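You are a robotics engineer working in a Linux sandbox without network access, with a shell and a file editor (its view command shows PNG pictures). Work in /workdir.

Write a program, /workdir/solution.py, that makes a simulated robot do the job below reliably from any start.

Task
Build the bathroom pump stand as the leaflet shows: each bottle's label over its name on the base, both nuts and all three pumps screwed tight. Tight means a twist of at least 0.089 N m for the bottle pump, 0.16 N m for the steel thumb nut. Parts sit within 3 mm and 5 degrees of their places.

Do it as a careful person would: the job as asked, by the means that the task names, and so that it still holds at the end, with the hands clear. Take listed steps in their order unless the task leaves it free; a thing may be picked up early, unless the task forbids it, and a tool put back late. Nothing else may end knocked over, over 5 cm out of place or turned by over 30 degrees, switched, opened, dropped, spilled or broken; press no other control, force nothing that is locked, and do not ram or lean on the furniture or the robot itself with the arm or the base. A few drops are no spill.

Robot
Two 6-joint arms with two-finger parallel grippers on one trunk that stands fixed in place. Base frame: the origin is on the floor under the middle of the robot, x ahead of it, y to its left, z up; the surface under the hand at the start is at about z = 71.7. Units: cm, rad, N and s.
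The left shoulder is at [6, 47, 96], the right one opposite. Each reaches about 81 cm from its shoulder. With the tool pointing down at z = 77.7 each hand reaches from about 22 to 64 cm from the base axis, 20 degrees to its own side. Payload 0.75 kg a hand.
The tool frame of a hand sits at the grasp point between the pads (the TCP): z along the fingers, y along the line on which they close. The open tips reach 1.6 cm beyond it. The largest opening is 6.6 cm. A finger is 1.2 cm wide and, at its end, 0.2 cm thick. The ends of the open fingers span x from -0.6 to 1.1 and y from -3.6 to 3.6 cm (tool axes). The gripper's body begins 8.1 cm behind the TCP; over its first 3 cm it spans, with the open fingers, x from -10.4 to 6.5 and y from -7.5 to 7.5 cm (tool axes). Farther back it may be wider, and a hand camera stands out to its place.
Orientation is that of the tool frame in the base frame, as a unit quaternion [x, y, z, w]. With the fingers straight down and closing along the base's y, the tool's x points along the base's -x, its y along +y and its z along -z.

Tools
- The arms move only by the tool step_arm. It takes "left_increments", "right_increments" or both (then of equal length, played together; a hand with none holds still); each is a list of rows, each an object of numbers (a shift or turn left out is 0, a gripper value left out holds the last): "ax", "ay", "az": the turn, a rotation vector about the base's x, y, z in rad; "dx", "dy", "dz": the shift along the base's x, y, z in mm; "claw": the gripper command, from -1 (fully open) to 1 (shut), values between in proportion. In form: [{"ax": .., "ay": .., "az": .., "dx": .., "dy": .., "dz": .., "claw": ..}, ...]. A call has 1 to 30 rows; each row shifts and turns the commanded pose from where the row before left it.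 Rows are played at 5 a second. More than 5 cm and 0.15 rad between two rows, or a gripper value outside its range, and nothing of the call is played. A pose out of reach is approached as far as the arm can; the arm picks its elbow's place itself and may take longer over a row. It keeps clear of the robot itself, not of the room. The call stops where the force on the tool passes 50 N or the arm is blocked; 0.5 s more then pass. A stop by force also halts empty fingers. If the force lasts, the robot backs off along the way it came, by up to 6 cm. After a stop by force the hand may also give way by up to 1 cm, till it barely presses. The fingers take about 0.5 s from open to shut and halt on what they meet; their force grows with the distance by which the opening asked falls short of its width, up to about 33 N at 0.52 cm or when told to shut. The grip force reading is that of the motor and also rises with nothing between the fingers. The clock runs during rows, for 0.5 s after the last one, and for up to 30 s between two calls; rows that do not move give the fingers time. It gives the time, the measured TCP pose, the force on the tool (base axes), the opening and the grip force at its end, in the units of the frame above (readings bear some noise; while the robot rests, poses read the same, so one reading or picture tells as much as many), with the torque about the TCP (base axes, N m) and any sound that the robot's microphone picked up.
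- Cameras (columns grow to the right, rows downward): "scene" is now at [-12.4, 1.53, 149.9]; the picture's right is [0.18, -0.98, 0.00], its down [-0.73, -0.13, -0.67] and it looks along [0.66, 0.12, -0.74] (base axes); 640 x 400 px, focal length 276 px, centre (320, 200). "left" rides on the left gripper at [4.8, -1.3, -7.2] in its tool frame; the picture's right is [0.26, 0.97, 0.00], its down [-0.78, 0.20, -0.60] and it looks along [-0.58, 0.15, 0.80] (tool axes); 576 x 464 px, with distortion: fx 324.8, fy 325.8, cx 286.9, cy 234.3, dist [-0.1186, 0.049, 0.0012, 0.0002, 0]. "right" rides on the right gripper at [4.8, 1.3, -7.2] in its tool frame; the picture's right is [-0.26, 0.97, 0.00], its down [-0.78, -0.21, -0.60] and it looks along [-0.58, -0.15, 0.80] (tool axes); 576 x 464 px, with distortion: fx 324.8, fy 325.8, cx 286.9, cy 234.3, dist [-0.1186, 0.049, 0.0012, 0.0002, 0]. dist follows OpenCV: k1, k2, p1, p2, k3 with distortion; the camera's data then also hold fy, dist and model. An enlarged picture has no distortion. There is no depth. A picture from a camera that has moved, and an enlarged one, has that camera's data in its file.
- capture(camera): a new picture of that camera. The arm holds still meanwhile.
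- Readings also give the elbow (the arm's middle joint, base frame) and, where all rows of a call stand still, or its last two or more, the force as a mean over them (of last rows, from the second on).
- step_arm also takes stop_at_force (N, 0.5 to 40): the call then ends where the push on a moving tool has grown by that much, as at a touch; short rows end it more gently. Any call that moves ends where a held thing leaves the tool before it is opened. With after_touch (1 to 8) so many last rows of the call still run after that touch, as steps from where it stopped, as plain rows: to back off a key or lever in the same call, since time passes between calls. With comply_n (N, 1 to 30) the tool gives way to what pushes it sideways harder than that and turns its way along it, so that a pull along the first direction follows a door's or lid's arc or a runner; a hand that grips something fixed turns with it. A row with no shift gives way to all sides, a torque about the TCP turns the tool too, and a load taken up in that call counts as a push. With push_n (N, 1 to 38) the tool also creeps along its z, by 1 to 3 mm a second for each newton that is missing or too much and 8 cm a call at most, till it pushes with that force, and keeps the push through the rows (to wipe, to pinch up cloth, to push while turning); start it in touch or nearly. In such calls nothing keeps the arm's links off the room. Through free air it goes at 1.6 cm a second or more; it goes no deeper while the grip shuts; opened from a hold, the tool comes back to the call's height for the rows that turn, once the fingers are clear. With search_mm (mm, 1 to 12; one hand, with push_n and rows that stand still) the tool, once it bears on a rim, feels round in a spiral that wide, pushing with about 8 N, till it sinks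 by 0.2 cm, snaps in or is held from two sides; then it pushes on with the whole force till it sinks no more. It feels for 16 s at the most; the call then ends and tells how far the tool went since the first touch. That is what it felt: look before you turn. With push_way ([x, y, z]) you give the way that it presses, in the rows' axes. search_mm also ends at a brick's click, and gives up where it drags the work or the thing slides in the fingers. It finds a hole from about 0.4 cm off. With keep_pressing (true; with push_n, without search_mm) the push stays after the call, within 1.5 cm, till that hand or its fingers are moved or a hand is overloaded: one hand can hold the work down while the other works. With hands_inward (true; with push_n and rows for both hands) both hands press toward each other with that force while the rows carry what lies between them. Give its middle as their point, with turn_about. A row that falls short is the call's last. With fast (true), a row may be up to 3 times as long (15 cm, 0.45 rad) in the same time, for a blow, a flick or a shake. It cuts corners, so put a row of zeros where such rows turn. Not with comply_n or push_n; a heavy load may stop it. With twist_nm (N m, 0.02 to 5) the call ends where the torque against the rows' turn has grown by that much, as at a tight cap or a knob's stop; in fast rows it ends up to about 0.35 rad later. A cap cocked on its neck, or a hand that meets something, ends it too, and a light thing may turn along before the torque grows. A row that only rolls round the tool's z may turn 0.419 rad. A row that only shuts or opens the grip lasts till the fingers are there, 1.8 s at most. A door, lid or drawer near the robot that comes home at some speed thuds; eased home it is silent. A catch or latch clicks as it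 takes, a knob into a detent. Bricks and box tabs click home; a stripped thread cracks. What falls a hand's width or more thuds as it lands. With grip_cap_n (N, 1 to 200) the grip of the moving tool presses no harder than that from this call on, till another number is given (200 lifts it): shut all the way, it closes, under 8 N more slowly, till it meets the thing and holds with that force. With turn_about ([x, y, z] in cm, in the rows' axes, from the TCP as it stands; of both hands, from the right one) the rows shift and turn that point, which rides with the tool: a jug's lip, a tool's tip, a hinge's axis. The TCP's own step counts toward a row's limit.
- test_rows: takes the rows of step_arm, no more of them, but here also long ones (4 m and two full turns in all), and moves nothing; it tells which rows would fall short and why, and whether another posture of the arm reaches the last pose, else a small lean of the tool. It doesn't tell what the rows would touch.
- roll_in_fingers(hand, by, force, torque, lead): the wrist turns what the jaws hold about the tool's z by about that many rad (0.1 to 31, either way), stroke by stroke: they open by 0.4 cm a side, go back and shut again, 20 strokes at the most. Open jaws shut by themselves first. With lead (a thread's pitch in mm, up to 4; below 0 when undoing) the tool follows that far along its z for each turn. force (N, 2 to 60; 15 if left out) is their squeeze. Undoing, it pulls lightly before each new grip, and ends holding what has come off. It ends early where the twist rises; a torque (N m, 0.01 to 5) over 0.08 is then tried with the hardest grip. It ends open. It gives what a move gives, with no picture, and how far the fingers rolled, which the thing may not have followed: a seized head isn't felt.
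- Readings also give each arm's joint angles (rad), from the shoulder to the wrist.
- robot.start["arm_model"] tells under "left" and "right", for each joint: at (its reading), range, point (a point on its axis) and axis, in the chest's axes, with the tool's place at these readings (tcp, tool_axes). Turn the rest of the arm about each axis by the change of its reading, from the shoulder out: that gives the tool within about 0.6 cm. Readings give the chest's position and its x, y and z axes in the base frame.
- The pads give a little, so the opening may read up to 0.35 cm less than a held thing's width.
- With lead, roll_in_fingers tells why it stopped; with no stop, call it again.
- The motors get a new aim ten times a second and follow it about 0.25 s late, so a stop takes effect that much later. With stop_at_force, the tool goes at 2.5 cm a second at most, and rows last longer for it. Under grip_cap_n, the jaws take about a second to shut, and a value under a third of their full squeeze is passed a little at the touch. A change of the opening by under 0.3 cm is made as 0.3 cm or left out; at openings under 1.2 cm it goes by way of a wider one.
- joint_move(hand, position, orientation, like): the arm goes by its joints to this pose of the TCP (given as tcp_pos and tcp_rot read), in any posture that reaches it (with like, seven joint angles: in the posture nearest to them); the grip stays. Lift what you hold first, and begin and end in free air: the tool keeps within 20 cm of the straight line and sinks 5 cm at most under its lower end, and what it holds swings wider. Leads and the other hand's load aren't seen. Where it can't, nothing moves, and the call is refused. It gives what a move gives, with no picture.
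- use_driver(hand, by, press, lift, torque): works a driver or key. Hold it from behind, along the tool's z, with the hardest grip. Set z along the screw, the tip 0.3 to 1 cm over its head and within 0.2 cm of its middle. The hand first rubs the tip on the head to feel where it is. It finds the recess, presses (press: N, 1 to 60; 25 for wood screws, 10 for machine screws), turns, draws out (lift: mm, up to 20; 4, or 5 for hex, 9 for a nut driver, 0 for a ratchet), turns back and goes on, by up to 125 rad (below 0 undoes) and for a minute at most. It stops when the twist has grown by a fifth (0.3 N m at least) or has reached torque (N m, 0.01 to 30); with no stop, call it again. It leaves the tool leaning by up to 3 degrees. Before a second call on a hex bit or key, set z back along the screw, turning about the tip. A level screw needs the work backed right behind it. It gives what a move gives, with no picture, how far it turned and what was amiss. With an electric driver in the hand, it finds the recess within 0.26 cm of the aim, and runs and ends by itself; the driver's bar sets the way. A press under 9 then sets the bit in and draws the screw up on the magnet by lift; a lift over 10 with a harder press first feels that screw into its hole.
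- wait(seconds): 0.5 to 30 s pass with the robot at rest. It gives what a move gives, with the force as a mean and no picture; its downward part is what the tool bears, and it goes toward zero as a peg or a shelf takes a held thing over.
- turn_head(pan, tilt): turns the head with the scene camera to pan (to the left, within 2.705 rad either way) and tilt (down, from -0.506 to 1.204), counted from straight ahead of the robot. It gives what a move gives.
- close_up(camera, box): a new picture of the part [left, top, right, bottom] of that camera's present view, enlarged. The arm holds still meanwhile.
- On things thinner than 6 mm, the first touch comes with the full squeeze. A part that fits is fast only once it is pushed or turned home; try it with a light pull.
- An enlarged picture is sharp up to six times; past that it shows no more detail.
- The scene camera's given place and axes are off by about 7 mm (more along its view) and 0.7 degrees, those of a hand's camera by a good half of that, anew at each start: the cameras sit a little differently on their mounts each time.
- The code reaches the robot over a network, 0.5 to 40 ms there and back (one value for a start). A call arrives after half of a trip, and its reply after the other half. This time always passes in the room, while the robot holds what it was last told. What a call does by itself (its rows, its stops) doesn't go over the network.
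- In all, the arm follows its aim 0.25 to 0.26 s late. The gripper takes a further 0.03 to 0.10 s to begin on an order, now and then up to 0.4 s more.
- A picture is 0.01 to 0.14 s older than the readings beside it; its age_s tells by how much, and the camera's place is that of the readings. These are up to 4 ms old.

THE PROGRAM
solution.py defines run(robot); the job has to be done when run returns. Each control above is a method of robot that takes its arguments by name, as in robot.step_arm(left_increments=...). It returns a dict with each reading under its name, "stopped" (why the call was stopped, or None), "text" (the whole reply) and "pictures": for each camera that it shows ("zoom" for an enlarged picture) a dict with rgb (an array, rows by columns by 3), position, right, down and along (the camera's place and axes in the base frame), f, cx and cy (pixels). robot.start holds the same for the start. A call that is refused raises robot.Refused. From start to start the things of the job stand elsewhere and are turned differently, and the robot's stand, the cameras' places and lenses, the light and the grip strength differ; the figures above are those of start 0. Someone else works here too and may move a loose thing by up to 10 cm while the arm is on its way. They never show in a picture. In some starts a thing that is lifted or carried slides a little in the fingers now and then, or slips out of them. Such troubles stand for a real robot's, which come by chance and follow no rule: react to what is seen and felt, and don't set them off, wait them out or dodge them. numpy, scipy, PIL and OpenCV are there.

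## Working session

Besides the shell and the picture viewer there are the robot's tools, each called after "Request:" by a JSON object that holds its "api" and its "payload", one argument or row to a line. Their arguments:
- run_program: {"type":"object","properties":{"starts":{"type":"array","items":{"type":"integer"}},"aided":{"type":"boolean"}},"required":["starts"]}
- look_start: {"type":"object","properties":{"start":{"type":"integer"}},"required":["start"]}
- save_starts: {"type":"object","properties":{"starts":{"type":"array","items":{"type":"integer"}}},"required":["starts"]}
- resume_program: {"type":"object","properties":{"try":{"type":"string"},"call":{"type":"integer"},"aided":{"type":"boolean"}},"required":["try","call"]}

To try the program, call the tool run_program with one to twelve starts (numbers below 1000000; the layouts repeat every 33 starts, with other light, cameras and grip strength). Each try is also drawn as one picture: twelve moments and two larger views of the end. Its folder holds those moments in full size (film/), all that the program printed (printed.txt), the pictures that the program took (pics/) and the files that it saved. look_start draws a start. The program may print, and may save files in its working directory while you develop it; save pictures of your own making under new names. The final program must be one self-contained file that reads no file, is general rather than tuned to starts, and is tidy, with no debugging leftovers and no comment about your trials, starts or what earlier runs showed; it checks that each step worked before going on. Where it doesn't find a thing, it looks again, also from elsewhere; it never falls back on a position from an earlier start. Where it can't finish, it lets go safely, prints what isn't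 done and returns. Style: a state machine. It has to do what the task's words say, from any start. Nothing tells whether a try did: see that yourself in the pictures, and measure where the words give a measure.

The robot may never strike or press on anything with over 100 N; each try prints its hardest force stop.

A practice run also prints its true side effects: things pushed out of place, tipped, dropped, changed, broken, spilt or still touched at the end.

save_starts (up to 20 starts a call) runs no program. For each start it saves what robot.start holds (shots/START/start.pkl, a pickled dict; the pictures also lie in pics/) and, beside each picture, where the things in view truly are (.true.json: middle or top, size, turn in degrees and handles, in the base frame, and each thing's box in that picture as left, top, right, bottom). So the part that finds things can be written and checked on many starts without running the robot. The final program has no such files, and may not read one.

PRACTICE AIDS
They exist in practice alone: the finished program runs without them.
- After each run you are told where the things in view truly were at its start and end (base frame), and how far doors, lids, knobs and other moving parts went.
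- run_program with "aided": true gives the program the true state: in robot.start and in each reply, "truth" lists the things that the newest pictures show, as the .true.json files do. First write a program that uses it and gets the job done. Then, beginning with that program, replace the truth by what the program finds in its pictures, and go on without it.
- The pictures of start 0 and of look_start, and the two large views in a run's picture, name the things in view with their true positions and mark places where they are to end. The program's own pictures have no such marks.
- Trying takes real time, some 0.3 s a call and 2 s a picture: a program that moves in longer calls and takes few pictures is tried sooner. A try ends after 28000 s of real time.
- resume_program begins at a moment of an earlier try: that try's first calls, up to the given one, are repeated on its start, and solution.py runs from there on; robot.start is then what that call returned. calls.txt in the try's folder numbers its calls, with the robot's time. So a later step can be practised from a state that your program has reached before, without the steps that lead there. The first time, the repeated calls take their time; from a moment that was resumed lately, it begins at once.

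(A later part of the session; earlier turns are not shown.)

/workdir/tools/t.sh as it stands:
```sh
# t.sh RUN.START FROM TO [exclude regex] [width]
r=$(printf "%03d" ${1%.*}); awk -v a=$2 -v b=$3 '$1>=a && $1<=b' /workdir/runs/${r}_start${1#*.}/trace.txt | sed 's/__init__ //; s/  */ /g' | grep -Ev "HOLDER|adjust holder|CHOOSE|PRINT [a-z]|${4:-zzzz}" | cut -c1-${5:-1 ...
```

```bash
cd /workdir && cat src/i_job.py
```

```text
# ---------------------------------------------------------------------------------------------
# The job, as a state machine
# ---------------------------------------------------------------------------------------------

State = enum.Enum("State", "START CALIBRATE REVIEW CHOOSE EXPLORE EXAMINE GRASP CARRY SEAT SET_DOWN RELEASE "
                           "GRIP LIFT TURN RECOVER PUT_BACK INSPECT GIVE_UP FINISH END")

# A narrow place on a part's way into the stand: the z of the part's end that has to enter it, and
# the heights over the slot at which the part is aimed, to which it is led, and below which it is in.
Gate = collections.namedtuple("Gate", "end above into within")
GATES = {"bottle": [Gate(0, 2.3, 0.5, 1.05), Gate(0, 1.0, -0.3, 0.45)],
         "plate": [Gate(0, 2.75, 1.5, 2.0), Gate(0, 2.0, 0.8, 1.3), Gate(0, 1.0, -0.3, 0.45)],
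         "nut": [Gate(0, 1.2, -0.1, 0.5)],
         "pump": [Gate(TUBE_END, 10.9, 9.3, 9.85), Gate(TUBE_END, 9.2, 7.6, 8.2), Gate(-2.2, 3.3, 1.7, 2.3),
                  Gate(0, 1.2, -0.3, 0.45)]}
LEEWAYS = {"bottle": np.array([0.02, 0.02, 0.2, 0.03, 0.03, 0.012]),
           "plate": np.array([0.02, 0.02, 0.2, 0.02, 0.02, 0.004]),
           "nut": np.array([0.02, 0.02, 0.15, 0.03, 0.03, 0.04]),
           "pump": np.array([0.03, 0.03, 0.2, 0.015, 0.015, 0.02]),
           "holder": np.array([0.1, 0.1, 0.15, 0.012, 0.012, 0.03])}

# A thread: the z of its seat, its pitch, the turn that it takes at least, the twist that counts as
# tight and the one that is aimed at; the height, width, force and directions of the grip.
Thread = collections.namedtuple("Thread", "seat pitch run tight aim height width force closings")
THREADS = {"nut": Thread(NUT_SEAT, 0.1, 34.0, 0.16, 0.26, 2.05, 2 * NUT_RADIUS, 200, np.arange(24) * PI / 12),
           "pump": Thread(PUMP_SEAT, 0.4, 10.5, 0.089, 0.18, 2.35, 2 * COLLAR_RADIUS, 21, (-PI / 2, PI / 2))}
# A pump is tight after two full turns and this much more.
SPOUT_LEAD = 0.03


def anywhere(_):
    return True


def first(results):
    return next(filter(None, results), None)


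class Job:
    """Each state is a method that does one step, checks it, and gives the next state."""

    def __init__(self, robot):
        self.rig = Rig(robot)
        self.world = World(self.rig.arms[0].shoulder[2])
        self.planner = Planner(self.rig.arms, self.world)
        self.driver = Driver(self.rig, self.planner)
        self.eyes = Eyes(self.rig, self.world, self.driver)
        self.thing = self.pick = self.place = self.aside = None
        self.span, self.offset = (0, 0), EYE
        self.tries = collections.Counter()
        self.calibrated = self.given_up = False

    def run(self, state=State.START):
        while state is not State.END:
            self.tries[state] += 1
            try:
                state = getattr(self, state.name.lower())()
            except (Mishap, self.rig.robot.Refused) as trouble:
                print(f"{state.name.lower()}: {trouble}")
                state = State.RECOVER

    def start(self):
        """Takes the arms out of the scene camera's sight."""
        for arm in self.rig.arms:
            self.driver.park(arm)
        self.eyes.turn_head(0.95 if self.tries[State.START] % 2 else 1.05)
        return State.CALIBRATE if self.tries[State.START] < 5 else State.GIVE_UP

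    def calibrate(self):
        world = self.world
        large = [world.leaflet, world.holder, world.base, world.plate] + world.bottles
        for thing in large:
            thing.lose()
        self.eyes.find(self.eyes.survey(), large)
        for _ in range(4):
            if world.base.pose is None:
                self.eyes.explore(world.base)
        self.calibrated = world.base.pose is not None and self.eyes.calibrate()
        return State.REVIEW if self.calibrated else State.START

    def review(self):
        self.eyes.review()
        return State.CHOOSE

    def choose(self):
        """Picks what to do next, keeping to the leaflet's order."""
        world = self.world
        step = next(([t for t in step if not t.done] for step in world.steps if not all(t.done for t in step)), [])
        if self.given_up or not step:
            step = [world.holder] if world.holder_away else []
        if not step:
            return State.FINISH if self.given_up else State.INSPECT
        lost = [t for t in [world.base] + step + [world.holder] + world.parts if t.pose is None]
        if lost and self.tries[State.EXPLORE] < 8 or world.base in lost:
            return self._seek(lost[0])
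        if self.tries[State.CHOOSE] > 250:
            return State.GIVE_UP
        self.thing = next((t for t in step if t.slot is not None), None)
        if self.thing:
            return State.GRIP
        strangers = [t for t in world.loose + [world.holder] if t.solid and not t.examined]
        if strangers and not self.given_up:
            hands = [arm.tool[:3, 3] for arm in self.rig.arms]
            self.thing = min(strangers, key=lambda t: norm(hands - t.pose[:3, 3], axis=1).min())
            return State.EXAMINE
        if step[0] in world.bottles:
            state = self._sort_bottles(step) or self._make_room()
            if state:
                return state
        known = sorted((t for t in step if t.solid), key=lambda t: norm(t.pose[:3, 3] - world.base.pose[:3, 3]))
        for bold in (False, True):
            state = first(self._fetch(thing, bold=bold) for thing in known) or self._clear_for(known, bold)
            if state:
                return state
        return self._seek(lost[0]) if len(known) < len(step) else State.GIVE_UP

    def _seek(self, thing):
        self.thing = thing
        return State.EXPLORE if self.tries[State.EXPLORE] < 45 else State.GIVE_UP

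    def _sort_bottles(self, bottles):
        """Tells the loose bottles apart by their colours, once all are found."""
        for bottle in bottles:
            if bottle.pose is None:
                return self._seek(bottle)
        for bottle, found in zip(bottles, sorted((dict(vars(b)) for b in bottles), key=lambda b: b["warmth"])):
            vars(bottle).update(found, name=bottle.name)
        return None

    def _make_room(self):
        """Takes away the small parts that the growing stand would put out of reach."""
        world = self.world
        for thing in world.nuts + world.pumps:
            if thing.solid and thing.solid.gap(world.base.solid, 14) < 14 and not self._stays_in_reach(thing, thing.pose):
                state = self._fetch(thing, functools.partial(self._stays_in_reach, thing)) or self._clear_for([thing])
                if state:
                    return state
        return None

    def _stays_in_reach(self, thing, where):
        others = [t for t in self.world.loose + [self.world.holder] if t is not thing]
        with self.world.supposing([(thing, where)], others, finished=thing in self.world.nuts + self.world.pumps):
            return self.planner.can_take(thing)

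    def _fetch(self, thing, aside=None, bold=False):
        """Plans to bring a thing to its slot, or to a place that aside accepts; gives the state to go on with."""
        if thing.moves > 7:
            return None
        if not thing.front_known:
            aside = aside or (lambda where: where[2, 2] > 0.9)
        route = self.planner.route(thing, aside=aside, bold=bold)
        if route:
            self.thing, self.aside, (self.pick, self.place) = thing, aside, route
        return route and State.GRASP

    def _clear_for(self, things, bold=False, depth=2):
        """Plans to move something that keeps the hands from one of these things."""
        def frees(thing, blocker, others, where):
            with self.world.supposing([(blocker, where)], others):
                free = self.planner.can_take(thing)
            return free and self._stays_in_reach(blocker, where)

        stuck = []
        for thing in things:
            blockers = self.planner.blockers(thing)
            for blocker in blockers:
                others = [t for t in blockers if t is not blocker]
                state = self._fetch(blocker, functools.partial(frees, thing, blocker, others), bold)
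                if state:
                    return state
            stuck += [t for t in blockers if t not in stuck + things]
        return self._clear_for(stuck, bold, depth - 1) if stuck and depth else None

    def explore(self):
        """Seeks a lost thing: by turns with the arms out of the scene camera's sight, and with a hand."""
        if self.tries[State.EXPLORE] % 9 == 0:
            self.eyes.refuted.clear()
            return State.RECOVER
        self.eyes.explore(self.thing)
        return State.CHOOSE

    def examine(self):
        thing, world = self.thing, self.world
        self.eyes.examine(thing)
        if thing.pose is None:
            raise Mishap(f"the {thing.kind.name} isn't where it was thought")
        slot = world.slot_at(thing, thing.pose) if thing in world.parts else None
        if slot is not None:
            world.mount(thing, slot)
        return State.CHOOSE

    def grasp(self):
        thing, (arm, grasp, _, _, opening, empty_way, loaded_way, _) = self.thing, self.pick
        self.driver.get_clear(arm)
        arm.set_opening(opening)
        self.driver.travel(arm, arm.solve(pose(empty_way[-1]) @ thing.pose @ grasp.tool))
        if not self.eyes.adjust(thing, [self.eyes.hand(arm, thing.solid.points)], (0.25, 0.25, 0.06, 0.015, 0.015, 0.03)):
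            thing.doubt()
            raise Mishap(f"the {thing.name} isn't where it was")
        if thing is self.world.holder and self.world.holder_home is None:
            self.world.holder_home = thing.pose
        thing.moves += 1
        for other in [t for t in self.world.loose if t.solid.gap(thing.solid, 1.5) < 1.5]:
            other.examined = False
        self.driver.reach(arm, thing.pose @ grasp.tool, empty_way)
        self._take_hold()
        self.driver.pass_through(arm, arm.tool, loaded_way)
        return State.CARRY

    def _take_hold(self):
        thing, arm, grasp = self.thing, self.pick.arm, self.pick.grasp
        held = grasp._replace(tool=inv(thing.pose) @ arm.tool)
        arm.set_opening(0, grip_cap_n=200)
        if not -0.45 < arm.opening - grasp.width < 0.25 or arm.opening < 0.08:
            arm.set_opening(self.pick.opening)
            raise Mishap(f"the fingers didn't close on the {thing.name}")
        arm.load = Load(thing, held, self.world.body(thing), thing.pose)

    def _replan(self, arm):
        """Looks at the load, and plans its place anew if it sits otherwise than planned; tells if it did."""
        self.eyes.see_load(arm)
        if self.place and norm(difference(arm.load.grasp.tool, self.place.grasp.tool) * (1, 1, 1, 5, 5, 5)) < 0.6:
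            return False
        route = (self.planner.route(self.thing, arm, self.aside, bold=True)
                 or self.planner.route(self.thing, arm, anywhere, bold=True))
        if not route:
            raise Mishap(f"there is no place for the {self.thing.name}")
        self.place = route[1]
        return True

    def carry(self):
        arm = self.pick.arm
        self._replan(arm)
        where, way = self.place.where, self.place.loaded_way
        for grasp in (arm.load.grasp, self.place.grasp):
            q = arm.solve(pose(way[-1]) @ where @ grasp.tool)
            if q is not None:
                break
        self.driver.travel(arm, q)
        if self._replan(arm):
            return State.CARRY
        return State.SET_DOWN if self.place.slot is None or self.thing is self.world.holder else State.SEAT

    def set_down(self):
        arm, where, leeway = self.place.arm, self.place.where, LEEWAYS["holder"]
        held = inv(arm.load.grasp.tool)
        self.driver.pass_through(arm, where @ inv(held), self.place.loaded_way[:1])
        arm.steer(held, shift(z=0.5) @ where, leeway, 0.4, 3)
        if arm.press(held, shift(z=-0.1) @ where, leeway)[2, 3] > where[2, 3] + 0.6:
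            raise Mishap(f"the {self.thing.name} doesn't reach the table")
        return State.RELEASE

    def seat(self):
        """Leads the part through one narrow place after another; where it hangs, lifts it and aims anew."""
        arm, gates, misses, aimed = self.place.arm, GATES[self.thing.kind.name], 0, False
        self.offset = EYE
        self.eyes.see_stand(arm, self.place.where)
        self.driver.pass_through(arm, self._slot() @ arm.load.grasp.tool, self.place.loaded_way[:1])
        while self._height() > gates[-1].within:
            gate = next(gate for gate in gates if self._height() > gate.within)
            if not aimed:
                self._aim(gate)
            aimed = self._lower(gate.end, gate.into) < gate.within or (misses % 3 == 2 and self._feel_in() < gate.within)
            if not aimed:
                misses += 1
                self._lower(gate.end, gate.above + 0.6)
                arm.take_stock()
                if misses > 11:
                    raise Mishap(f"the {self.thing.name} doesn't go in")
                self.offset = pose(put(turn_z(2.4 * misses), (0.12 * (misses > 2), 0, 0)))
        if self._height() > 0.2 and self.thing not in self.world.pumps:
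            self._lower(0, gates[-1].into)
        return State.RELEASE

    def _slot(self):
        return self.world.base.pose @ self.offset @ self.place.slot

    def _height(self):
        """How high the part in the hand is over its slot."""
        arm = self.place.arm
        return (arm.tool @ inv(arm.load.grasp.tool))[2, 3] - self._slot()[2, 3]

    def _aim(self, gate):
        arm, aim = self.place.arm, shift(z=gate.end + gate.above)
        self.eyes.see_load(arm)
        self.eyes.see_stand(arm, self._slot() @ aim)
        arm.steer(inv(arm.load.grasp.tool) @ shift(z=gate.end), self._slot() @ aim, LEEWAYS[self.thing.kind.name], 0.08, 5)

    def _lower(self, end, height):
        arm, leeway = self.place.arm, LEEWAYS[self.thing.kind.name]
        arm.press(inv(arm.load.grasp.tool) @ shift(z=end), self._slot() @ shift(z=end + height), leeway)
        return self._height()

    def _feel_in(self):
        """Lets the hand feel round for the opening under a light push."""
        arm = self.place.arm
        self.rig.call("step_arm", **{arm.side + "_increments": [{"dx": 0.0}] * 2}, push_n=5, search_mm=3,
                      push_way=[0, 0, -1])
        arm.forget_command(-UP)
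        return self._height()

    def release(self):
        """Lets go, draws back, and sees whether the thing stays where it was put."""
        thing, world, arm = self.thing, self.world, self.place.arm
        mounts = self.place.slot is not None and thing is not world.holder
        world.move(thing, world.base.pose @ self.place.slot if mounts else self.place.where)
        if mounts and thing in world.pumps:
            thing.set_pose(pose(thing.pose[:3, 3], levelled(arm.tool @ inv(arm.load.grasp.tool))[:3, :3]))
        for other in [thing] + (world.riders() if thing is world.holder else []):
            other.doubt()
        arm.load, thing.twisted = None, 0.0
        arm.relax()
        arm.set_opening(self.place.opening)
        self.driver.pass_through(arm, arm.tool, self.place.empty_way)
        if not (mounts and self._still_mounted(arm)):
            return State.EXAMINE
        return State.REVIEW if thing.done else State.GRIP

    def _still_mounted(self, arm):
        """Looks at the part on the stand and notes how it sits; tells whether it is in its place."""
        seen = self.eyes.see_mounted(arm, self.thing)
        slot = None if seen is None else self.world.slot_at(self.thing, seen)
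        if slot is None:
            self.thing.doubt()
            return False
        self.world.mount(self.thing, slot)
        self.thing.set_pose(pose(seen[:3, 3], self.thing.pose[:3, :3]))
        return True

    def _turns_to_front(self):
        """The turns that would aim the spout of a pump that has to be set on anew; else nothing."""
        thing = self.thing
        turn = wrap(heading(thing.slot[:3, 0]) - SPOUT_LEAD)
        lifts = self.tries[State.LIFT, thing]
        amiss = abs(turn) > (0.05 if lifts < 3 else 0.09) and lifts < 5 and not (thing.twisted or thing.caught)
        return [turn, turn - 2 * PI * np.sign(turn)] if thing in self.world.pumps and (amiss or is_perched(thing.slot)) else []

    def grip(self):
        """Brings the open fingers down round a nut or a pump's collar."""
        thing, turns = self.thing, self._turns_to_front()
        found = self.planner.stroke(thing, THREADS[thing.kind.name], turns or [2 * PI], 1.6 if turns else 0)
        self.tries[thing] += 1
        if not found or self.tries[thing] > 40:
            thing.caught = True
            return State.GRIP if turns and self.tries[thing] < 40 else State.GIVE_UP
        self.place, self.span = found
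        arm, grasp, way = self.place.arm, self.place.grasp, self.place.empty_way
        self.driver.get_clear(arm)
        if abs(arm.opening - self.place.opening) > 0.3:
            arm.set_opening(self.place.opening)
        self.driver.travel(arm, arm.solve(pose(way[-1]) @ thing.pose @ grasp.tool))
        if not self._still_mounted(arm):
            raise Mishap(f"the {thing.name} isn't on its thread")
        if norm(difference(self.place.slot, thing.slot)[3:]) > 0.2 or bool(turns) != bool(self._turns_to_front()):
            return State.GRIP
        if not turns and (arm.idle_torque is None or not thing.twisted):
            arm.feel_idling()
        self.place = self.place._replace(where=pose(thing.pose[:3, 3], self.place.where[:3, :3]))
        self.driver.reach(arm, self.place.where @ grasp.tool, way)
        return State.LIFT if turns else State.TURN

    def lift(self):
        """Lifts a pump's collar off its neck and turns it so that the spout will end at the front."""
        thing, world, arm, turns = self.thing, self.world, self.place.arm, np.array(self._turns_to_front())
        angles = np.clip(turns, *self.span)
        angle = angles[(np.abs(turns - angles) + 0.1 * np.abs(turns)).argmin()]
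        x = min(world.pockets, key=lambda pocket: abs(pocket - thing.slot[0, 3]))
        slot = shift(x, 0, PUMP_SEAT + PUMP_TRAVEL) @ turn_z(heading(thing.slot[:3, 0]))
        self.tries[State.LIFT, thing] += 1
        self.pick = self.place = self.place._replace(slot=slot)
        self._take_hold()
        thing.doubt()
        self.offset, stand, thing.caught = EYE, self.eyes.stand_seen, True
        height = self._lower(0, 1.7)
        self.eyes.see_stand(arm, self._slot())
        if height < 0.9 or norm(difference(self.eyes.stand_seen, stand)) > 0.4:
            self._lower(0, 0)
            return State.RELEASE
        thing.caught = False
        arm.take_stock()
        arm.twist(inv(arm.load.grasp.tool), angle)
        self.place = self.place._replace(slot=slot @ turn_z(-angle), where=self._slot() @ turn_z(-angle))
        return State.SEAT

    def turn(self):
        """One stroke: grips, turns clockwise as far as the wrist goes or till it is tight, and lets go."""
        thing, thread, arm = self.thing, THREADS[self.thing.kind.name], self.place.arm
        held, leeway, forth = inv(self.place.grasp.tool), LEEWAYS["nut"], self.span[1]
        arm.set_opening(0, grip_cap_n=200 if thing.twisted > 1.6 * thread.run else thread.force)
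        if abs(arm.opening - thread.width) > 0.35:
            thing.doubt()
            raise Mishap(f"the fingers didn't close on the {thing.name}")
        depth = (0.2 if thing.twisted < thread.run / 2 else 0.05) + thread.pitch * forth / (2 * PI)
        arm.press(held, shift(z=-depth) @ arm.tool @ held, leeway)
        angle, stopped = self._screw(held, forth)
        sunk = min(thing.slot[2, 3] - thread.seat, thread.pitch * angle / (2 * PI))
        self.world.mount(thing, shift(z=-sunk) @ thing.slot @ turn_z(-angle))
        arm.relax()
        arm.set_opening(self.place.opening)
        if thing in self.world.nuts and not stopped and thing.twisted < 1.4 * thread.run:
            arm.twist(held, -angle)
            arm.take_stock()
            self.place = self.place._replace(where=shift(z=-sunk) @ self.place.where)
            arm.steer(held @ shift(z=1), self.place.where @ shift(z=1), leeway, 0.1, 3)
            return State.TURN
        self.driver.withdraw(arm)
        if not self._still_mounted(arm):
            raise Mishap(f"the {thing.name} has left its thread")
        thing.tight = thing.tight and thing.slot[2, 3] - thread.seat < (0.45 if thing.twisted > thread.run else 0.3)
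        if thing.twisted > 3 * thread.run and not thing.tight:
            return State.GIVE_UP
        return State.REVIEW if thing.tight else State.GRIP

    def _screw(self, held, room):
        """Turns in ever smaller steps as the seat comes near; gives the turn, and whether the part has stopped."""
        thing, thread, arm = self.thing, THREADS[self.thing.kind.name], self.place.arm
        twists, angle = [0.0] * 6, 0.0
        while room - angle > 0.05:
            step = min(room - angle, 0.07 if twists[-1] > 0.08 else np.clip(thread.run - thing.twisted, 0.2, 1.2))
            twists.append(arm.twist(held, step) - arm.idle_torque)
            angle, thing.twisted = angle + step, thing.twisted + step
            reached = min(twists[-2:]) > thread.aim or twists[-1] > thread.aim + 0.06
            if reached or min(twists[-6:]) > 0.1 or arm.opening < thread.width - 0.35:
                thing.tight = reached or np.mean(sorted(twists)[-3:]) > thread.tight + 0.05
                return angle, True
        return angle, False

    def recover(self):
        """After a mishap: tries again with what is held, or puts it down; takes empty hands out of the way."""
        for arm in self.rig.arms:
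            if arm.holds and self.thing in self.world.pumps and self._is_in_bottle(arm):
                return State.RELEASE
            if arm.holds:
                self.tries[self.thing, self.thing.moves] += 1
                tries = self.tries[self.thing, self.thing.moves]
                if tries < 3:
                    self.driver.get_clear(arm)
                    self.world.move(self.thing, arm.tool @ inv(arm.load.grasp.tool))
                    self.eyes.review()
                    self.place, self.aside = None, self.aside or (anywhere if tries > 1 else None)
                    if self.world.base.solid and (tries == 1 or self.thing is not self.world.plate):
                        return State.CARRY
                if tries < 6:
                    return State.PUT_BACK
            if arm.load:
                arm.load = None
                self.thing.lose()
            if arm.opening < FULL_OPENING - 0.3 and self.rig.reply[arm.side + "_grip_force"] > 5:
                arm.set_opening(arm.opening + 1.2)
        if self.tries[State.RECOVER] > 60:
            return State.FINISH
        for arm in self.rig.arms:
            self.driver.park(arm)
        return State.REVIEW if self.calibrated else State.START

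    def _is_in_bottle(self, arm):
        aimed = self.place and self.place.slot is not None and self.world.base.solid
        return aimed and self.world.on_stand(arm.tool @ inv(arm.load.grasp.tool)) and self._height() < 2.3

    def put_back(self):
        """Takes the hand back to where it gripped, and as far down as its load allows."""
        arm, way = self.pick.arm, self.pick.loaded_way
        where = self.pick.where @ self.pick.grasp.tool @ inv(arm.load.grasp.tool)
        sag = arm.load.body.at(self.pick.where).low[2] - arm.load.body.at(where).low[2]
        self.place = self.pick._replace(where=shift(z=max(sag, 0)) @ where, slot=None)
        tool = self.place.where @ arm.load.grasp.tool
        self.driver.travel(arm, arm.solve(pose(way[-1]) @ tool))
        self.driver.pass_through(arm, tool, [way[0], 0.1 * UP])
        return State.RELEASE

    def inspect(self):
        """With the hands clear, sees whether every part is still in its place."""
        for arm in self.rig.arms:
            self.driver.park(arm)
        self.eyes.review()
        for thing in self.eyes.misplaced() if self.world.base.solid else []:
            self.tries[State.INSPECT, thing] += 1
            if self.tries[State.INSPECT, thing] < 2:
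                thing.doubt()
        finished = all(t.done for t in self.world.parts) and not self.world.holder_away
        return State.FINISH if finished else State.CHOOSE

    def give_up(self):
        if self.given_up or not self.calibrated:
            return State.FINISH
        self.given_up = True
        return State.CHOOSE

    def finish(self):
        for arm in self.rig.arms:
            with contextlib.suppress(Mishap, self.rig.robot.Refused):
                self.driver.park(arm)
        undone = [f"the {t.name} isn't {'in place' if t.slot is None else 'tight'}" for t in self.world.parts if not t.done]
        if self.world.holder_away:
            undone.append("the holder isn't back in its place")
        print("Not done: " + "; ".join(undone) if undone else "The pump stand is built.")
        return State.END


def run(robot):
    Job(robot).run()
```

```bash
cd /workdir && cat src/b_parts.py src/c_view.py; cat dev/rp.py
```

```text
# ---------------------------------------------------------------------------------------------
# The things' forms. Each stands on z = 0; the base's front, a label and a spout face -y.
# ---------------------------------------------------------------------------------------------

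POCKET_PITCH, POCKET_FLOOR, POCKET_RIM = 6.25, 0.62, 2.65
POST_X, POST_TOP, STUD_TOP = 11.6, 12.0, 13.8
BOTTLE_HALF, BOTTLE_SHOULDER, BOTTLE_TOP, NECK_RADIUS = 2.3, 11.2, 13.4, 1.16
PLATE_THICKNESS, REST_HEIGHT = 0.5, 1.58
NUT_RADIUS, NUT_TOP = 1.2, 1.4
TUBE_END, COLLAR_RADIUS, COLLAR_TOP, PUMP_TOP, SPOUT_Z, SPOUT_END = -9.8, 1.5, 1.6, 4.4, 4.0, 2.93


def base_shape():
    shape = Shape()
    shape.box((-12.8, -3.35, 0), (12.8, 3.35, POCKET_FLOOR))
    shape.frame(0, 0, POCKET_FLOOR, 12.79, 3.3, 30, 14, 1)
    for x in (-POST_X, POST_X):
        shape.cylinder(x, 0, POCKET_FLOOR, POST_TOP, 0.59, 8)
        shape.cylinder(x, 0, POST_TOP, STUD_TOP, 0.22, 6)
        shape.rod((x, 0, 1.6), (x, 0, POST_TOP), 0.59, 16)
        shape.rod((x, 0, POST_TOP), (x, 0, 13.6), 0.285, 4)
        shape.ring(x, 0, POST_TOP, 0.59, 24, 1)
        shape.ring(x, 0, STUD_TOP, 0.2, 12, 1)
    for x in (-POCKET_PITCH, 0, POCKET_PITCH):
        shape.frame(x, 0, POCKET_RIM, 2.715, 2.715, 8, 8, 1)
        shape.frame(x, 0, POCKET_RIM, 2.51, 2.51, 6, 6, -1)
        shape.frame(x, 0, POCKET_FLOOR, 2.39, 2.39, 4, 4, 1)
        for s in (-2.54, 2.54):
            shape.box((x + s - 0.15, -2.69, POCKET_FLOOR), (x + s + 0.15, 2.69, POCKET_RIM - 0.1))
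            shape.box((x - 2.69, s - 0.15, POCKET_FLOOR), (x + 2.69, s + 0.15, POCKET_RIM - 0.1))
    return shape


def bottle_shape(creases=False, label=False):
    """The bottle; its rounded creases are too soft for a fit, but help a first search."""
    shape, r = Shape(), 0.36
    c, brim = BOTTLE_HALF - r, BOTTLE_SHOULDER - r
    corners = [(-c, -c), (c, -c), (c, c), (-c, c)]
    shape.pieces.append(np.vstack([disc_corners(x, y, z, r, 8) for x, y in corners for z in (0, brim + 0.1)]
                                  + [disc_corners(0, 0, 11.62, 1.1, 4)]))
    shape.cylinder(0, 0, BOTTLE_SHOULDER, BOTTLE_TOP, NECK_RADIUS)
    for corner, following in zip(corners, corners[1:] + corners[:1]):
        shape.rod((*corner, 0.5), (*corner, brim), r, 14)
        shape.line((*corner, brim), (*following, brim), (0, 0, 0), 14, radius=r)
    shape.frame(0, 0, 0.1, BOTTLE_HALF - 0.03, BOTTLE_HALF - 0.03, 6, 6)
    shape.rod((0, 0, 11.66), (0, 0, BOTTLE_TOP), NECK_RADIUS, 5)
    shape.ring(0, 0, BOTTLE_TOP, NECK_RADIUS, 24, 1)
    shape.ring(0, 0, BOTTLE_TOP, 0.88, 24, -1)
    if label:
        for s in (-1, 1):
            shape.line((1.95 * s, -BOTTLE_HALF, 3.3), (1.95 * s, -BOTTLE_HALF, 8.5), (s, 0, 0), 10)
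            shape.line((-1.95, -BOTTLE_HALF, 5.9 + 2.58 * s), (1.95, -BOTTLE_HALF, 5.9 + 2.58 * s), (0, 0, s), 8)
    if creases:
        shape.frame(0, 0, BOTTLE_SHOULDER, 2.2, 2.2, 12, 12)
        for x, y in itertools.product((-2.2, 2.2), repeat=2):
            shape.line((x, y, 0.5), (x, y, brim), (x, y, 0), 12)
    return shape


def plate_shape():
    shape = Shape()
    webs = (-14.1, -POCKET_PITCH, 0, POCKET_PITCH, 14.1)
    for s in (-1, 1):
        shape.box((-12.8, s * 1.2, 0), (12.8, s * 2.4, PLATE_THICKNESS))
        for a, b in zip(webs, webs[1:]):
            section = ((a + 1.35, -0.1), (b - 1.35, -0.1), (max(a + 0.6, -12.8), 1.3), (min(b - 0.6, 12.8), 1.3))
            shape.pieces.append(np.array([(x, s * y, z) for x, y in section for z in (0, PLATE_THICKNESS)]))
    shape.frame(0, 0, PLATE_THICKNESS, 12.8, 2.4, 30, 8)
    shape.frame(0, 0, 0, 12.8, 2.4, 30, 8)
    for x in (-POCKET_PITCH, 0, POCKET_PITCH):
        shape.ring(x, 0, PLATE_THICKNESS, 1.28, 24)
    for x in (-POST_X, POST_X):
        shape.ring(x, 0, PLATE_THICKNESS, 0.38, 12)
    return shape


def nut_shape():
    shape = Shape(0.4)
    shape.cylinder(0, 0, 0.4, NUT_TOP, NUT_RADIUS, 24)
    shape.cylinder(0, 0, 0, 0.4, 0.7)
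    shape.ring(0, 0, NUT_TOP, NUT_RADIUS, 32)
    shape.ring(0, 0, NUT_TOP, 0.34, 16)
    shape.ring(0, 0, 0.4, NUT_RADIUS, 24)
    return shape


def pump_shape(sketch=False, spout=False):
    """The pump, with the lower rim of its collar at z = 0; its sketch serves for a first search."""
    shape, pale = Shape(0.4), 1 if sketch else 0
    for low, high, radius, count, tone in ((TUBE_END, -2.6, 0.22, 20, pale), (-2.2, 0, 0.56, 5, pale),
                                           (0, COLLAR_TOP, COLLAR_RADIUS, 5, -1), (COLLAR_TOP, 3.3, 0.44, 3, -1),
                                           (3.3, PUMP_TOP, 1.03, 3, -1)):
        shape.cylinder(0, 0, low, high, radius, 16 if radius > 1 else 8)
        shape.rod((0, 0, low), (0, 0, high), radius, count, tone)
    for z, radius, count in ((0, COLLAR_RADIUS, 12), (COLLAR_TOP - 0.03, COLLAR_RADIUS - 0.03, 12), (3.3, 1.03, 8),
                             (PUMP_TOP - 0.15, 1.03, 8)):
        shape.ring(0, 0, z, radius, count if sketch else 2 * count)
    shape.dark = np.vstack([disc_corners(0, 0, z, radius, 4) for z, radius in ((0.5, 0.9), (1.1, 0.9), (3.9, 0.5))])
    if not sketch:
        shape.ring(0, 0, TUBE_END, 0.22, 6)
        shape.ring(0, 0, PUMP_TOP, 0.9, 16)
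    if spout:
        ends = [disc_corners(0, 0, z, 0.4, 8) for z in (0, SPOUT_END)]
        shape.pieces.append(put(shift(z=SPOUT_Z) @ turn_x(PI / 2), np.vstack(ends)))
        shape.rod((0, -SPOUT_END, SPOUT_Z), (0, -1.1, SPOUT_Z), 0.4, 8, -1)
    return shape


def holder_shape():
    shape = Shape(0.8)
    shape.box((-11.25, -4.47, 0), (11.25, 4.47, 0.6))
    shape.box((-11.25, -2.5, 9.85), (11.25, 2.5, 10.7))
    for z, half_y in ((0, 4.47), (0.6, 4.47), (9.85, 2.5), (10.7, 2.5)):
        shape.frame(0, 0, z, 11.25, half_y, 20, 6)
    for s in (-1, 1):
        shape.box((s * 10.65 - 0.6, -2.5, 0.6), (s * 10.65 + 0.6, 2.5, 9.85))
        for x, y in itertools.product((10.05, 11.25), (-2.5, 2.5)):
            shape.line((s * x, y, 0.6), (s * x, y, 9.85), (0, y, 0), 8)
    for x in (-6.55, 0, 6.55):
        shape.ring(x, 0, 10.7, 0.73, 12)
    return shape


def rest_shape():
    shape = Shape(0.8)
    shape.box((-9.6, -1.0, 0), (9.6, 1.0, 0.6))
    for x in (-9.6, 8.2):
        shape.box((x, -3.2, 0), (x + 1.4, 3.2, REST_HEIGHT))
    return shape


def leaflet_shape():
    shape = Shape(1.5)
    section = ((-9.75, 0), (-9.75, 0.6), (5.6, 26.6), (9.7, 26.6), (9.7, 0))
    shape.pieces.append(np.array([(x, y, z) for x in (-21, 21) for y, z in section]))
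    shape.line((-21, -9.75, 0.6), (21, -9.75, 0.6), (0, -1, 0), 30, 1)
    for x in (-21, 21):
        shape.line((x, -9.75, 0.6), (x, -4.3, 9.8), (x, 0, 0), 15, 1)
    return shape


BASE, BOTTLE, PLATE, NUT = base_shape(), bottle_shape(), plate_shape(), nut_shape()
PUMP, PUMP_BODY, PUMP_SKETCH = pump_shape(spout=True), pump_shape(), pump_shape(sketch=True)
CREASED_BOTTLE, LABELLED_BOTTLE = bottle_shape(creases=True), bottle_shape(label=True)
HOLDER, REST, LEAFLET = holder_shape(), rest_shape(), leaflet_shape()

PAD_X = 0.35
# A finger's sections: z, x from and to, and how far its inner and outer face lie beyond the opening.
FINGER = ((1.6, -0.15, 0.87, 0.0, 0.28), (-3.0, -1.8, 1.8, 0.3, 2.2), (-4.2, -2.8, 2.8, 0.3, 2.7),
          (-8.1, -2.8, 2.8, 0.3, 3.2))


@functools.lru_cache(None)
def fingers_solid(opening):
    pieces = []
    for s in (-1, 1):
        sections = [box_corners((x0, s * (opening / 2 + y0), z), (x1, s * (opening / 2 + y1), z))[::2]
                    for z, x0, x1, y0, y1 in FINGER]
        pieces += [np.vstack(pair) for pair in zip(sections, sections[1:])]
    return Solid.around(pieces, 0.5)


PALM = Solid.around([box_corners((-3.2, -7.5, -11.5), (3.2, 7.5, -8.1)),
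                     box_corners((-10.4, -2.4, -14.5), (0, 2.4, -8.1)),
                     box_corners((3.0, -3.2, -11.0), (6.5, 3.2, -5.6)),
                     box_corners((-3.5, -3.5, -23.0), (3.5, 3.5, -11.5))], 1.0)
FOREARM_SOLID = Solid.around([box_corners((-3.5, -3.5, -3), (3.5, 3.5, 32))], 1.5)
# The deck that carries the arms, and their feet; z counts from the shoulders' height.
DECK = Solid.around([box_corners((-25, -64, -36), (17.2, 64, -12.5))]
                    + [np.vstack([disc_corners(6, y, z, 7.5) for z in (-12.5, 4)]) for y in (-47, 47)], 2.0)


# ---------------------------------------------------------------------------------------------
# Pictures, and fitting shapes to them
# ---------------------------------------------------------------------------------------------

def camera_pose(picture):
    u, _, v = np.linalg.svd(np.array([picture["right"], picture["down"], picture["along"]]).T)
    return pose(picture["position"], u @ v)


def stitch(pictures):
    """One picture out of equally enlarged parts of a camera's view."""
    first = pictures[0]
    height, width = first["rgb"].shape[:2]
    centres = np.array([(p["cx"], p["cy"]) for p in pictures])
    centre = centres.max(0)
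    size = tuple(int(n) for n in centre - centres.min(0) + (width, height))
    weight = np.outer(np.bartlett(height + 2)[1:-1], np.bartlett(width + 2)[1:-1])[..., None] ** 2
    total = 0
    for picture, offset in zip(pictures, centre - centres):
        weighted = np.dstack([picture["rgb"] * weight, weight]).astype(np.float32)
        total = total + cv2.warpAffine(weighted, np.c_[np.eye(2), offset], size)
    return dict(first, rgb=total[..., :3] / (total[..., 3:] + 1e-20), cx=centre[0], cy=centre[1])


class View:
    """A picture without distortion, with the camera's pose and the solids that may hide things."""

    def __init__(self, picture, camera, screens=()):
        self.rgb, self.f = picture["rgb"], picture["f"]
        self.centre = np.array([picture["cx"], picture["cy"]]) - 0.5
        self.size = np.array(self.rgb.shape[1::-1])
        self.camera, self.screens = camera, list(screens)

    @property
    def eye(self):
        return self.camera[:3, 3]

    def smooth(self):
        return cv2.GaussianBlur(self.rgb.astype(np.float32), (0, 0), 0.8)

    def dark(self):
        """For each pixel how dark it is, from 0 to 1, with small gleams left out."""
        light = cv2.morphologyEx(self.smooth.max(2), cv2.MORPH_OPEN, np.ones((5, 5)))
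        return np.clip(2.5 - light / (0.24 * np.percentile(light[::4, ::4], 70) + 1), 0, 1).astype(np.float32)

    def project(self, points):
        local = (points - self.eye) @ self.camera[:3, :3]
        return local[..., :2] / np.maximum(local[..., 2:], 1e-3) * self.f + self.centre

    def shows(self, points, others=(), border=3):
        """Tells for each point whether it is in the picture and not hidden."""
        pixels = self.project(points)
        shown = ((pixels > border) & (pixels < self.size - 1 - border)).all(1)
        for solid in itertools.chain(self.screens, others):
            if not shown.any():
                break
            shown[shown] = ~solid.hides(points[shown], self.eye)
        return shown

    def sample(self, pixels, image=None):
        """The colours at a two-dimensional array of pixel places."""
        pixels = pixels.astype(np.float32)
        image = self.smooth if image is None else image
        return cv2.remap(image, pixels[..., 0], pixels[..., 1], cv2.INTER_LINEAR,
                         borderMode=cv2.BORDER_REPLICATE)

    def look_up(self, points, others=(), image=None):
        """The colours of those points that the picture shows."""
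        pixels = self.project(points[self.shows(points, others)])
        return self.sample(pixels[None], image)[0] if len(pixels) else []

    def outline(self, shape, where, others=()):
        """Place, pixel, outward normal and tone of the edge samples that should be in view."""
        place, slope, normal, tone = shape.outline(where, self.camera)
        keep = self.shows(place, others)
        return place[keep], slope[keep] * self.f + self.centre, normal[keep], tone[keep]

    def find_edges(self, pixels, normal, tone, reach):
        """Looks along each normal for the best edge; gives its offset and its strength, 0 to 1."""
        offsets = np.arange(-reach - 1, reach + 1.01, 0.5)
        line = pixels[:, None] + offsets[:, None] * normal[:, None]
        aside = 1.5 * (normal[:, ::-1] * (1, -1))[:, None]
        profile = (self.sample(line - aside) + self.sample(line) + self.sample(line + aside)) / 3
        rise = profile[:, 2:] - profile[:, :-2]
        step = norm(rise, axis=2) * (rise.sum(2) * tone[:, None] <= 0)
        inner, offsets = step[:, 1:-1], offsets[2:-2]
        peaks = np.where((inner >= step[:, 2:]) & (inner > step[:, :-2]), inner, 0)
        best = (peaks / (peaks + 15) * np.exp(-0.5 * (offsets / (0.6 * reach)) ** 2)).argmax(1)
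        rows = np.arange(len(pixels))
        before, top, after = (step[rows, best + k] for k in range(3))
        fine = 0.25 * (before - after) / np.minimum(before - 2 * top + after, -1e-6)
        strength = peaks[rows, best]
        return np.where(strength > 0, offsets[best] + fine, 0), strength / (strength + 10)


class Fit:
    """A shape's pose fitted to the edges in some views.

    spread tells how far the pose, or else the pivot, may be off (a nudge); reach how far an edge is
    sought at first. Of the count edge samples that should show, quality is the share that was found.
    """

    FINEST = 0.12

    def __init__(self, shape, guess, views, spread, reach=0.5, others=(), pivot=None):
        root = (np.eye(6) if pivot is None else lever(guess, pivot)) / np.c_[list(spread)]
        prior, self.pose = root.T @ root, guess
        self.quality, self.count, self.information = 0.0, 0, np.zeros((6, 6))
        rounds = int(np.ceil(np.log(self.FINEST / reach) / np.log(0.62))) + 1
        for width in reach * 0.62 ** np.arange(rounds):
            found = [m for m in (self._measure(shape, v, width, others) for v in views) if m]
            if not found:
                self.quality, self.count = 0.0, 0
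                return
            slope, offset, strength, scatter = (np.concatenate(column) for column in zip(*found))
            pull = prior @ difference(guess, self.pose)
            change = np.zeros(6)
            for _ in range(6):
                weight = strength / (1 + ((offset - slope @ change) / scatter) ** 2) ** 2
                self.information = slope.T @ (slope * weight[:, None])
                change = np.linalg.solve(self.information + prior, slope.T @ (weight * offset) + pull)
            self.pose = nudged(self.pose, change)
            hits = (np.abs(offset - slope @ change) < 1) & (strength > 0.3)
            self.quality, self.count = hits.mean(), len(hits)

    def _measure(self, shape, view, width, others):
        """How each sample moves with the pose, and where its edge is, in units of its tolerance."""
        place, pixels, normal, tone = view.outline(shape, self.pose, others)
        if not len(place):
            return None
        depth = (place - view.eye) @ view.camera[:3, 2]
        scale = view.f / np.median(depth)
        tolerance = max(1.0, self.FINEST / 2 * scale)
        reach = int(np.clip(width * scale, 2 * tolerance, 45) + 0.5)
        inward = -((pixels - view.centre) * normal).sum(1)
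        gradient = np.c_[view.f * normal, inward] @ view.camera[:3, :3].T / depth[:, None]
        slope = np.c_[gradient, np.cross(place - self.pose[:3, 3], gradient)]
        offset, strength = view.find_edges(pixels, normal, tone, reach)
        return slope / tolerance, offset / tolerance, strength, np.full(len(place), 0.3 * reach / tolerance)


def refitted(fit, shape, views, spread, others):
    """A fit, or a clearly better one that starts a little beside it."""
    steps = np.diag([0.35, 0.35, 0, 0, 0, 0.5 / norm(shape.solid.at(fit.pose).points[:, :2].std(0))])[[0, 1, 5, 2]]
    steps[3, :3] = 0.4 * unit(views[0].eye - fit.pose[:3, 3])
    for step, sign in itertools.product(steps, (-1, 1)):
        if fit.quality < 0.8:
            other = Fit(shape, nudged(fit.pose, sign * step), views, spread, 0.4, others)
            fit = other if other.quality > fit.quality + 0.06 and other.count > 0.8 * fit.count else fit
    return fit


class Drift:
    """The small nudge between where the scene camera sees the stand and where an arm finds it."""

    SPREAD = np.array([0.25, 0.25, 0.06, 0.001, 0.001, 0.006])

    def __init__(self, arm):
        self.arm, self.q = arm, arm.q
        self.information, self.pull = np.diag(1 / self.SPREAD ** 2), np.zeros(6)

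    def holds_for(self, arm):
        return arm is self.arm and np.abs(arm.q - self.q).max() < 0.7

    def add(self, stand, fit, nudge, pivot, floor):
        """Takes in a nudge of a fitted pose. At the pivot, the fit is no more exact than the floor."""
        forth = lever(fit.pose, pivot)
        back, slope = np.linalg.inv(forth), lever(stand, pivot)
        weight = 0.25 * back.T @ fit.information @ back
        weight = weight @ np.linalg.inv(np.eye(6) + np.diag(np.square(floor)) @ weight)
        self.information = self.information + slope.T @ weight @ slope
        self.pull = self.pull + slope.T @ weight @ forth @ nudge

    @property
    def nudge(self):
        return np.linalg.solve(self.information, self.pull)
# offline replay helpers: job,name=at('028_start0',call); play(job,name,nstates)
exec(open('/workdir/dev/lib.py').read())
exec(compile(open('/workdir/dev/trace.py').read(),'/workdir/dev/trace.py','exec'))
_ECHO[0]=True
def rundir(r): return glob.glob(f'/workdir/runs/{r}')[0] if '_start' in r else '/workdir/runs/%03d_start%s'%(int(r.split('.')[0]),r.split('.')[1])
def picture(run,n,name):
    return cv2.imread(f'{run}/pics/{n:03d}_{name}.png')[...,::-1].copy()
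class Diverged(BaseException): pass
class Replay:
    class Refused(Exception): pass
    def __init__(s,run,n):
        s.run=run;s.start,L=pickle.load(open(run+'/log.pkl','rb'));s.all=L;s.L=[x for x in L if x[0]>n or (x[0]==n and isinstance(x[3],str))]
        s.picno={};k=0
        for x in L:
            if not isinstance(x[3],str) and x[3]['pictures']: k+=1;s.picno[x[0]]=k
    def reply(s,n):
        r=dict(next(x[3] for x in s.all if x[0]==n and not isinstance(x[3],str)));r['pictures']={k:dict(p,rgb=picture(s.run,PICNO(s,n),k)) for k,p in r['pictures'].items()};return r
    def __getattr__(s,name):
        def f(**kw):
            if not s.L or s.L[0][1]!=name: raise Diverged(name)
            n,_,k,r=s.L.pop(0)
            if isinstance(r,str): raise s.Refused(r)
            return s.reply(n)
        return f
def PICNO(s,n): return sorted({int(os.path.basename(f).split('_')[0]) for f in glob.glob(s.run+'/pics/*.png')})[s.picno[n]]
def at(run,call):
    run=rundir(run);S=pickle.load(open(run+'/snaps.pkl','rb'))
    n,name,b=[x for x in S if x[0]<=call][-1] if isinstance(call,int) else [x for x in S if x[0]<=call[0] and x[1]==call[1]][-1]
    rec=_REC[0]=_Rec(Replay(run,n),n);job=_JOB[0]=_load(b,rec);return job,name
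def play(job,name,count=1):
    try:
        for _ in range(count):
            try: name=getattr(job,name.lower())().name
            except Mishap: name='RECOVER'
    except Diverged as e: print('diverged',e)
    return name
FITS=[]
_hook(Fit,'__init__',lambda r,m,f,shape,guess,views,spread,reach=.5,others=(),*a,**k: FITS.append((f,shape,guess,views,others)))
def showfit(k,s=1,g=.7):
    f,shape,guess,views,others=FITS[k];ims=[]
    for v in views:
        im=gam(cv2.resize(np.clip(v.rgb[...,::-1],0,255).astype(np.uint8),None,fx=s,fy=s,interpolation=cv2.INTER_CUBIC),g);draw(v,shape,guess,im,s,(255,255,0),others);ims.append(draw(v,shape,f.pose,im,s,(255,0,255),others))
    return ims
def quiet(): _ECHO[0]=False;_G['_dump']=lambda j:0
Thing.caught=False
def why(job,t,v=0):
    P,W=job.planner,job.world;G=grasps_of(t.kind.name);hands=list(itertools.product(P.arms,G));c=P._strains([t.pose],G,.8)[0];names={id(x.solid):x.name for x in W.things};names[id(W.deck)]='deck';names[id(W.rest)]='rest';C=collections.Counter();best=(-9,)
    for k in np.flatnonzero(np.isfinite(c)):
        A,g=hands[k];T=t.pose@g.tool;q=A.inverse(T);op=g.width+.8;fl=min(W.table,t.solid.low[2])
        r=min([(p.gap(o,2)-m,n,names[id(o)]) for p,m,n in zip(A.parts(q,op),(0,.6,.8),'fpa') for o in W.solids()]+[(p.low[2]-m-fl,n,'table') for p,m,n in zip(A.parts(q,op),(0,.6,.8),'fpa')])
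        if r[0]<TIGHT: k=r[1]+':'+r[2];best=max(best,(round(float(r[0]),2),)+r[1:])
        elif not P.way_out(A,T,op,W.solids(),fl): k='empty'
        elif not P.visit(A,t,g,t.pose): k='loaded'
        else: k='ok'
        C[k]+=1
        if v: print(A.side,g.width,g.tool[:3,3],T[:3,2],T[:3,0],k,round(r[0],2))
    return dict(C),best
```

```bash
cd /workdir && cat tools/f.sh; cat tools/m.sh; sh tools/t.sh 33.14 0 2000 'fit<|lower|twist|steer|glide|follow' 150 | grep -E "REVIEW|EXPLORE|EXAMINE|MISHAP|ishap" | head -50; time sh tools/f.sh 2>&1 | tail -30
```

```text
export OMP_NUM_THREADS=1; (python3 dev/f_1.py 0 1 2 3 4 5 6 7 8 9 > /tmp/a.txt 2>&1 &  python3 dev/f_1.py 10 11 12 13 14 15 16 17 18 19 > /tmp/b.txt 2>&1; wait); cat /tmp/a.txt /tmp/b.txt
# m.sh RUN [width]: mishaps of all starts of a run (repeats counted)
python3 - <<PY
import glob,re
for d in sorted(glob.glob('/workdir/runs/%03d_start*'%$1),key=lambda d:int(d.split('start')[1])):
    seen={}
    for l in open(d+'/trace.txt'):
        if '!!' in l or 'GIVE_UP' in l:
            w=l.split();k=' '.join(w[2:]).replace('Mishap','').replace('!! ','');k=re.sub(r'stopped in row \d+ \(\w+ hand\): ','',k);k=re.sub(r'; the commanded pose[^@]*',' ',k)[:${2:-120}];seen.setdefault(k,[]).append(w[0])
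    print('==',d.split('start')[1],l.split()[0])
    for k,v in seen.items(): print(' ',','.join(v[:3])+(f'..x{len(v)}' if len(v)>3 else ''),k)
PY
 45 63 REVIEW -
 53 63 EXPLORE pump1
 55 75 EXPLORE pump1
 58 83 EXPLORE pump2
 61 92 EXPLORE pump2
 63 95 EXPLORE pump2
 65 98 EXPLORE pump2
 67 101 EXPLORE pump2
 69 105 EXPLORE pump2
 71 108 EXAMINE pump0
 75 113 EXAMINE nut1
 79 120 EXAMINE nut0
 83 126 EXAMINE holder
 87 130 EXAMINE body
 92 138 EXAMINE conditioner
 98 146 EXAMINE pump2
 102 151 !! EXAMINE pump2 Mishap("the pump isn't where it was thought") @ examine
 103 156 REVIEW pump2
 111 156 EXAMINE shampoo
 115 164 EXAMINE plate
 119 168 EXAMINE pump1
 123 173 !! EXAMINE pump1 Mishap("the pump isn't where it was thought") @ examine
 124 178 REVIEW pump1
 160 207 REVIEW body
 168 207 EXAMINE pump1
 198 247 REVIEW shampoo
 247 289 REVIEW conditioner
 280 316 REVIEW plate
 308 360 EXAMINE pump0
 312 364 EXAMINE pump1
 316 369 EXAMINE nut1
 320 374 EXAMINE nut0
 462 519 REVIEW nut0
 496 571 EXAMINE pump1
 500 575 EXAMINE nut1
 653 736 REVIEW nut1
 822 905 REVIEW pump1
 972 1050 REVIEW pump0
1038 1120 REVIEW pump0
1046 1120 EXPLORE pump2
1047 1126 REVIEW pump2
1055 1126 EXPLORE pump2
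1057 1132 EXPLORE pump2
1059 1135 EXPLORE pump2
1061 1139 EXPLORE pump2
1063 1141 EXPLORE pump2
1066 1149 EXPLORE pump2
1069 1156 EXPLORE pump2
1072 1162 EXPLORE pump2
1074 1165 EXPLORE pump2
0 8s 1 lost EXTRA pump [31.  9. 74.] q0.60 n94; MISS pu [57.9, -25.5, 74.0]; MISS pu [56.2, -11.7, 73.1]
1 7s 0 lost nut0.74; pump0.64
2 7s 0 lost pump0.65; pump0.60
3 7s 0 lost 
4 6s 0 lost EXTRA leaflet [76. 12. 85.] q1.00 n60
5 7s 0 lost 
6 6s 0 lost EXTRA pump [ 49. -47.  75.] q0.64 n97; MISS pu [50.9, -47.4, 73.7]
7 8s 0 lost nut0.80; nut0.79; EXTRA pump [ 65. -22.  76.] q0.56 n71; MISS pu [67.5, -22.4, 73.4]; EXTRA holder [ 63. -22.  77.] q0.95 n208
8 8s 1 lost nut0.77; MISS pu [52.0, -49.7, 74.1]
9 7s 1 lost nut0.77; nut0.75; MISS pu [58.2, -32.1, 72.8]; EXTRA leaflet [81. 15. 85.] q0.95 n60
10 8s 1 lost MISS pu [62.9, -34.6, 72.6]; EXTRA leaflet [75.  0. 85.] q1.00 n55
11 8s 1 lost MISS pu [70.1, -34.0, 74.2]
12 8s 1 lost MISS pu [32.6, -57.6, 73.2]
13 9s 1 lost nut0.77; nut0.78; pump0.65; MISS pu [50.2, -17.5, 74.7]
14 8s 1 lost nut0.75; pump0.60; pump0.62; MISS pu [42.0, -18.0, 75.0]
15 10s 1 lost MISS pu [55.3, -24.9, 72.6]
16 8s 2 lost MISS nut [61.2, -21.8, 73.0]; MISS pu [60.1, -14.2, 73.8]
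17 8s 1 lost pump0.62; MISS pu [58.4, -26.3, 73.5]
18 8s 1 lost EXTRA nut [50. 13. 73.] q0.71 n48; MISS pu [69.3, -20.9, 72.5]
19 6s 0 lost pump0.65
real	1m21.553s
user	2m33.806s
sys	0m0.469s
```

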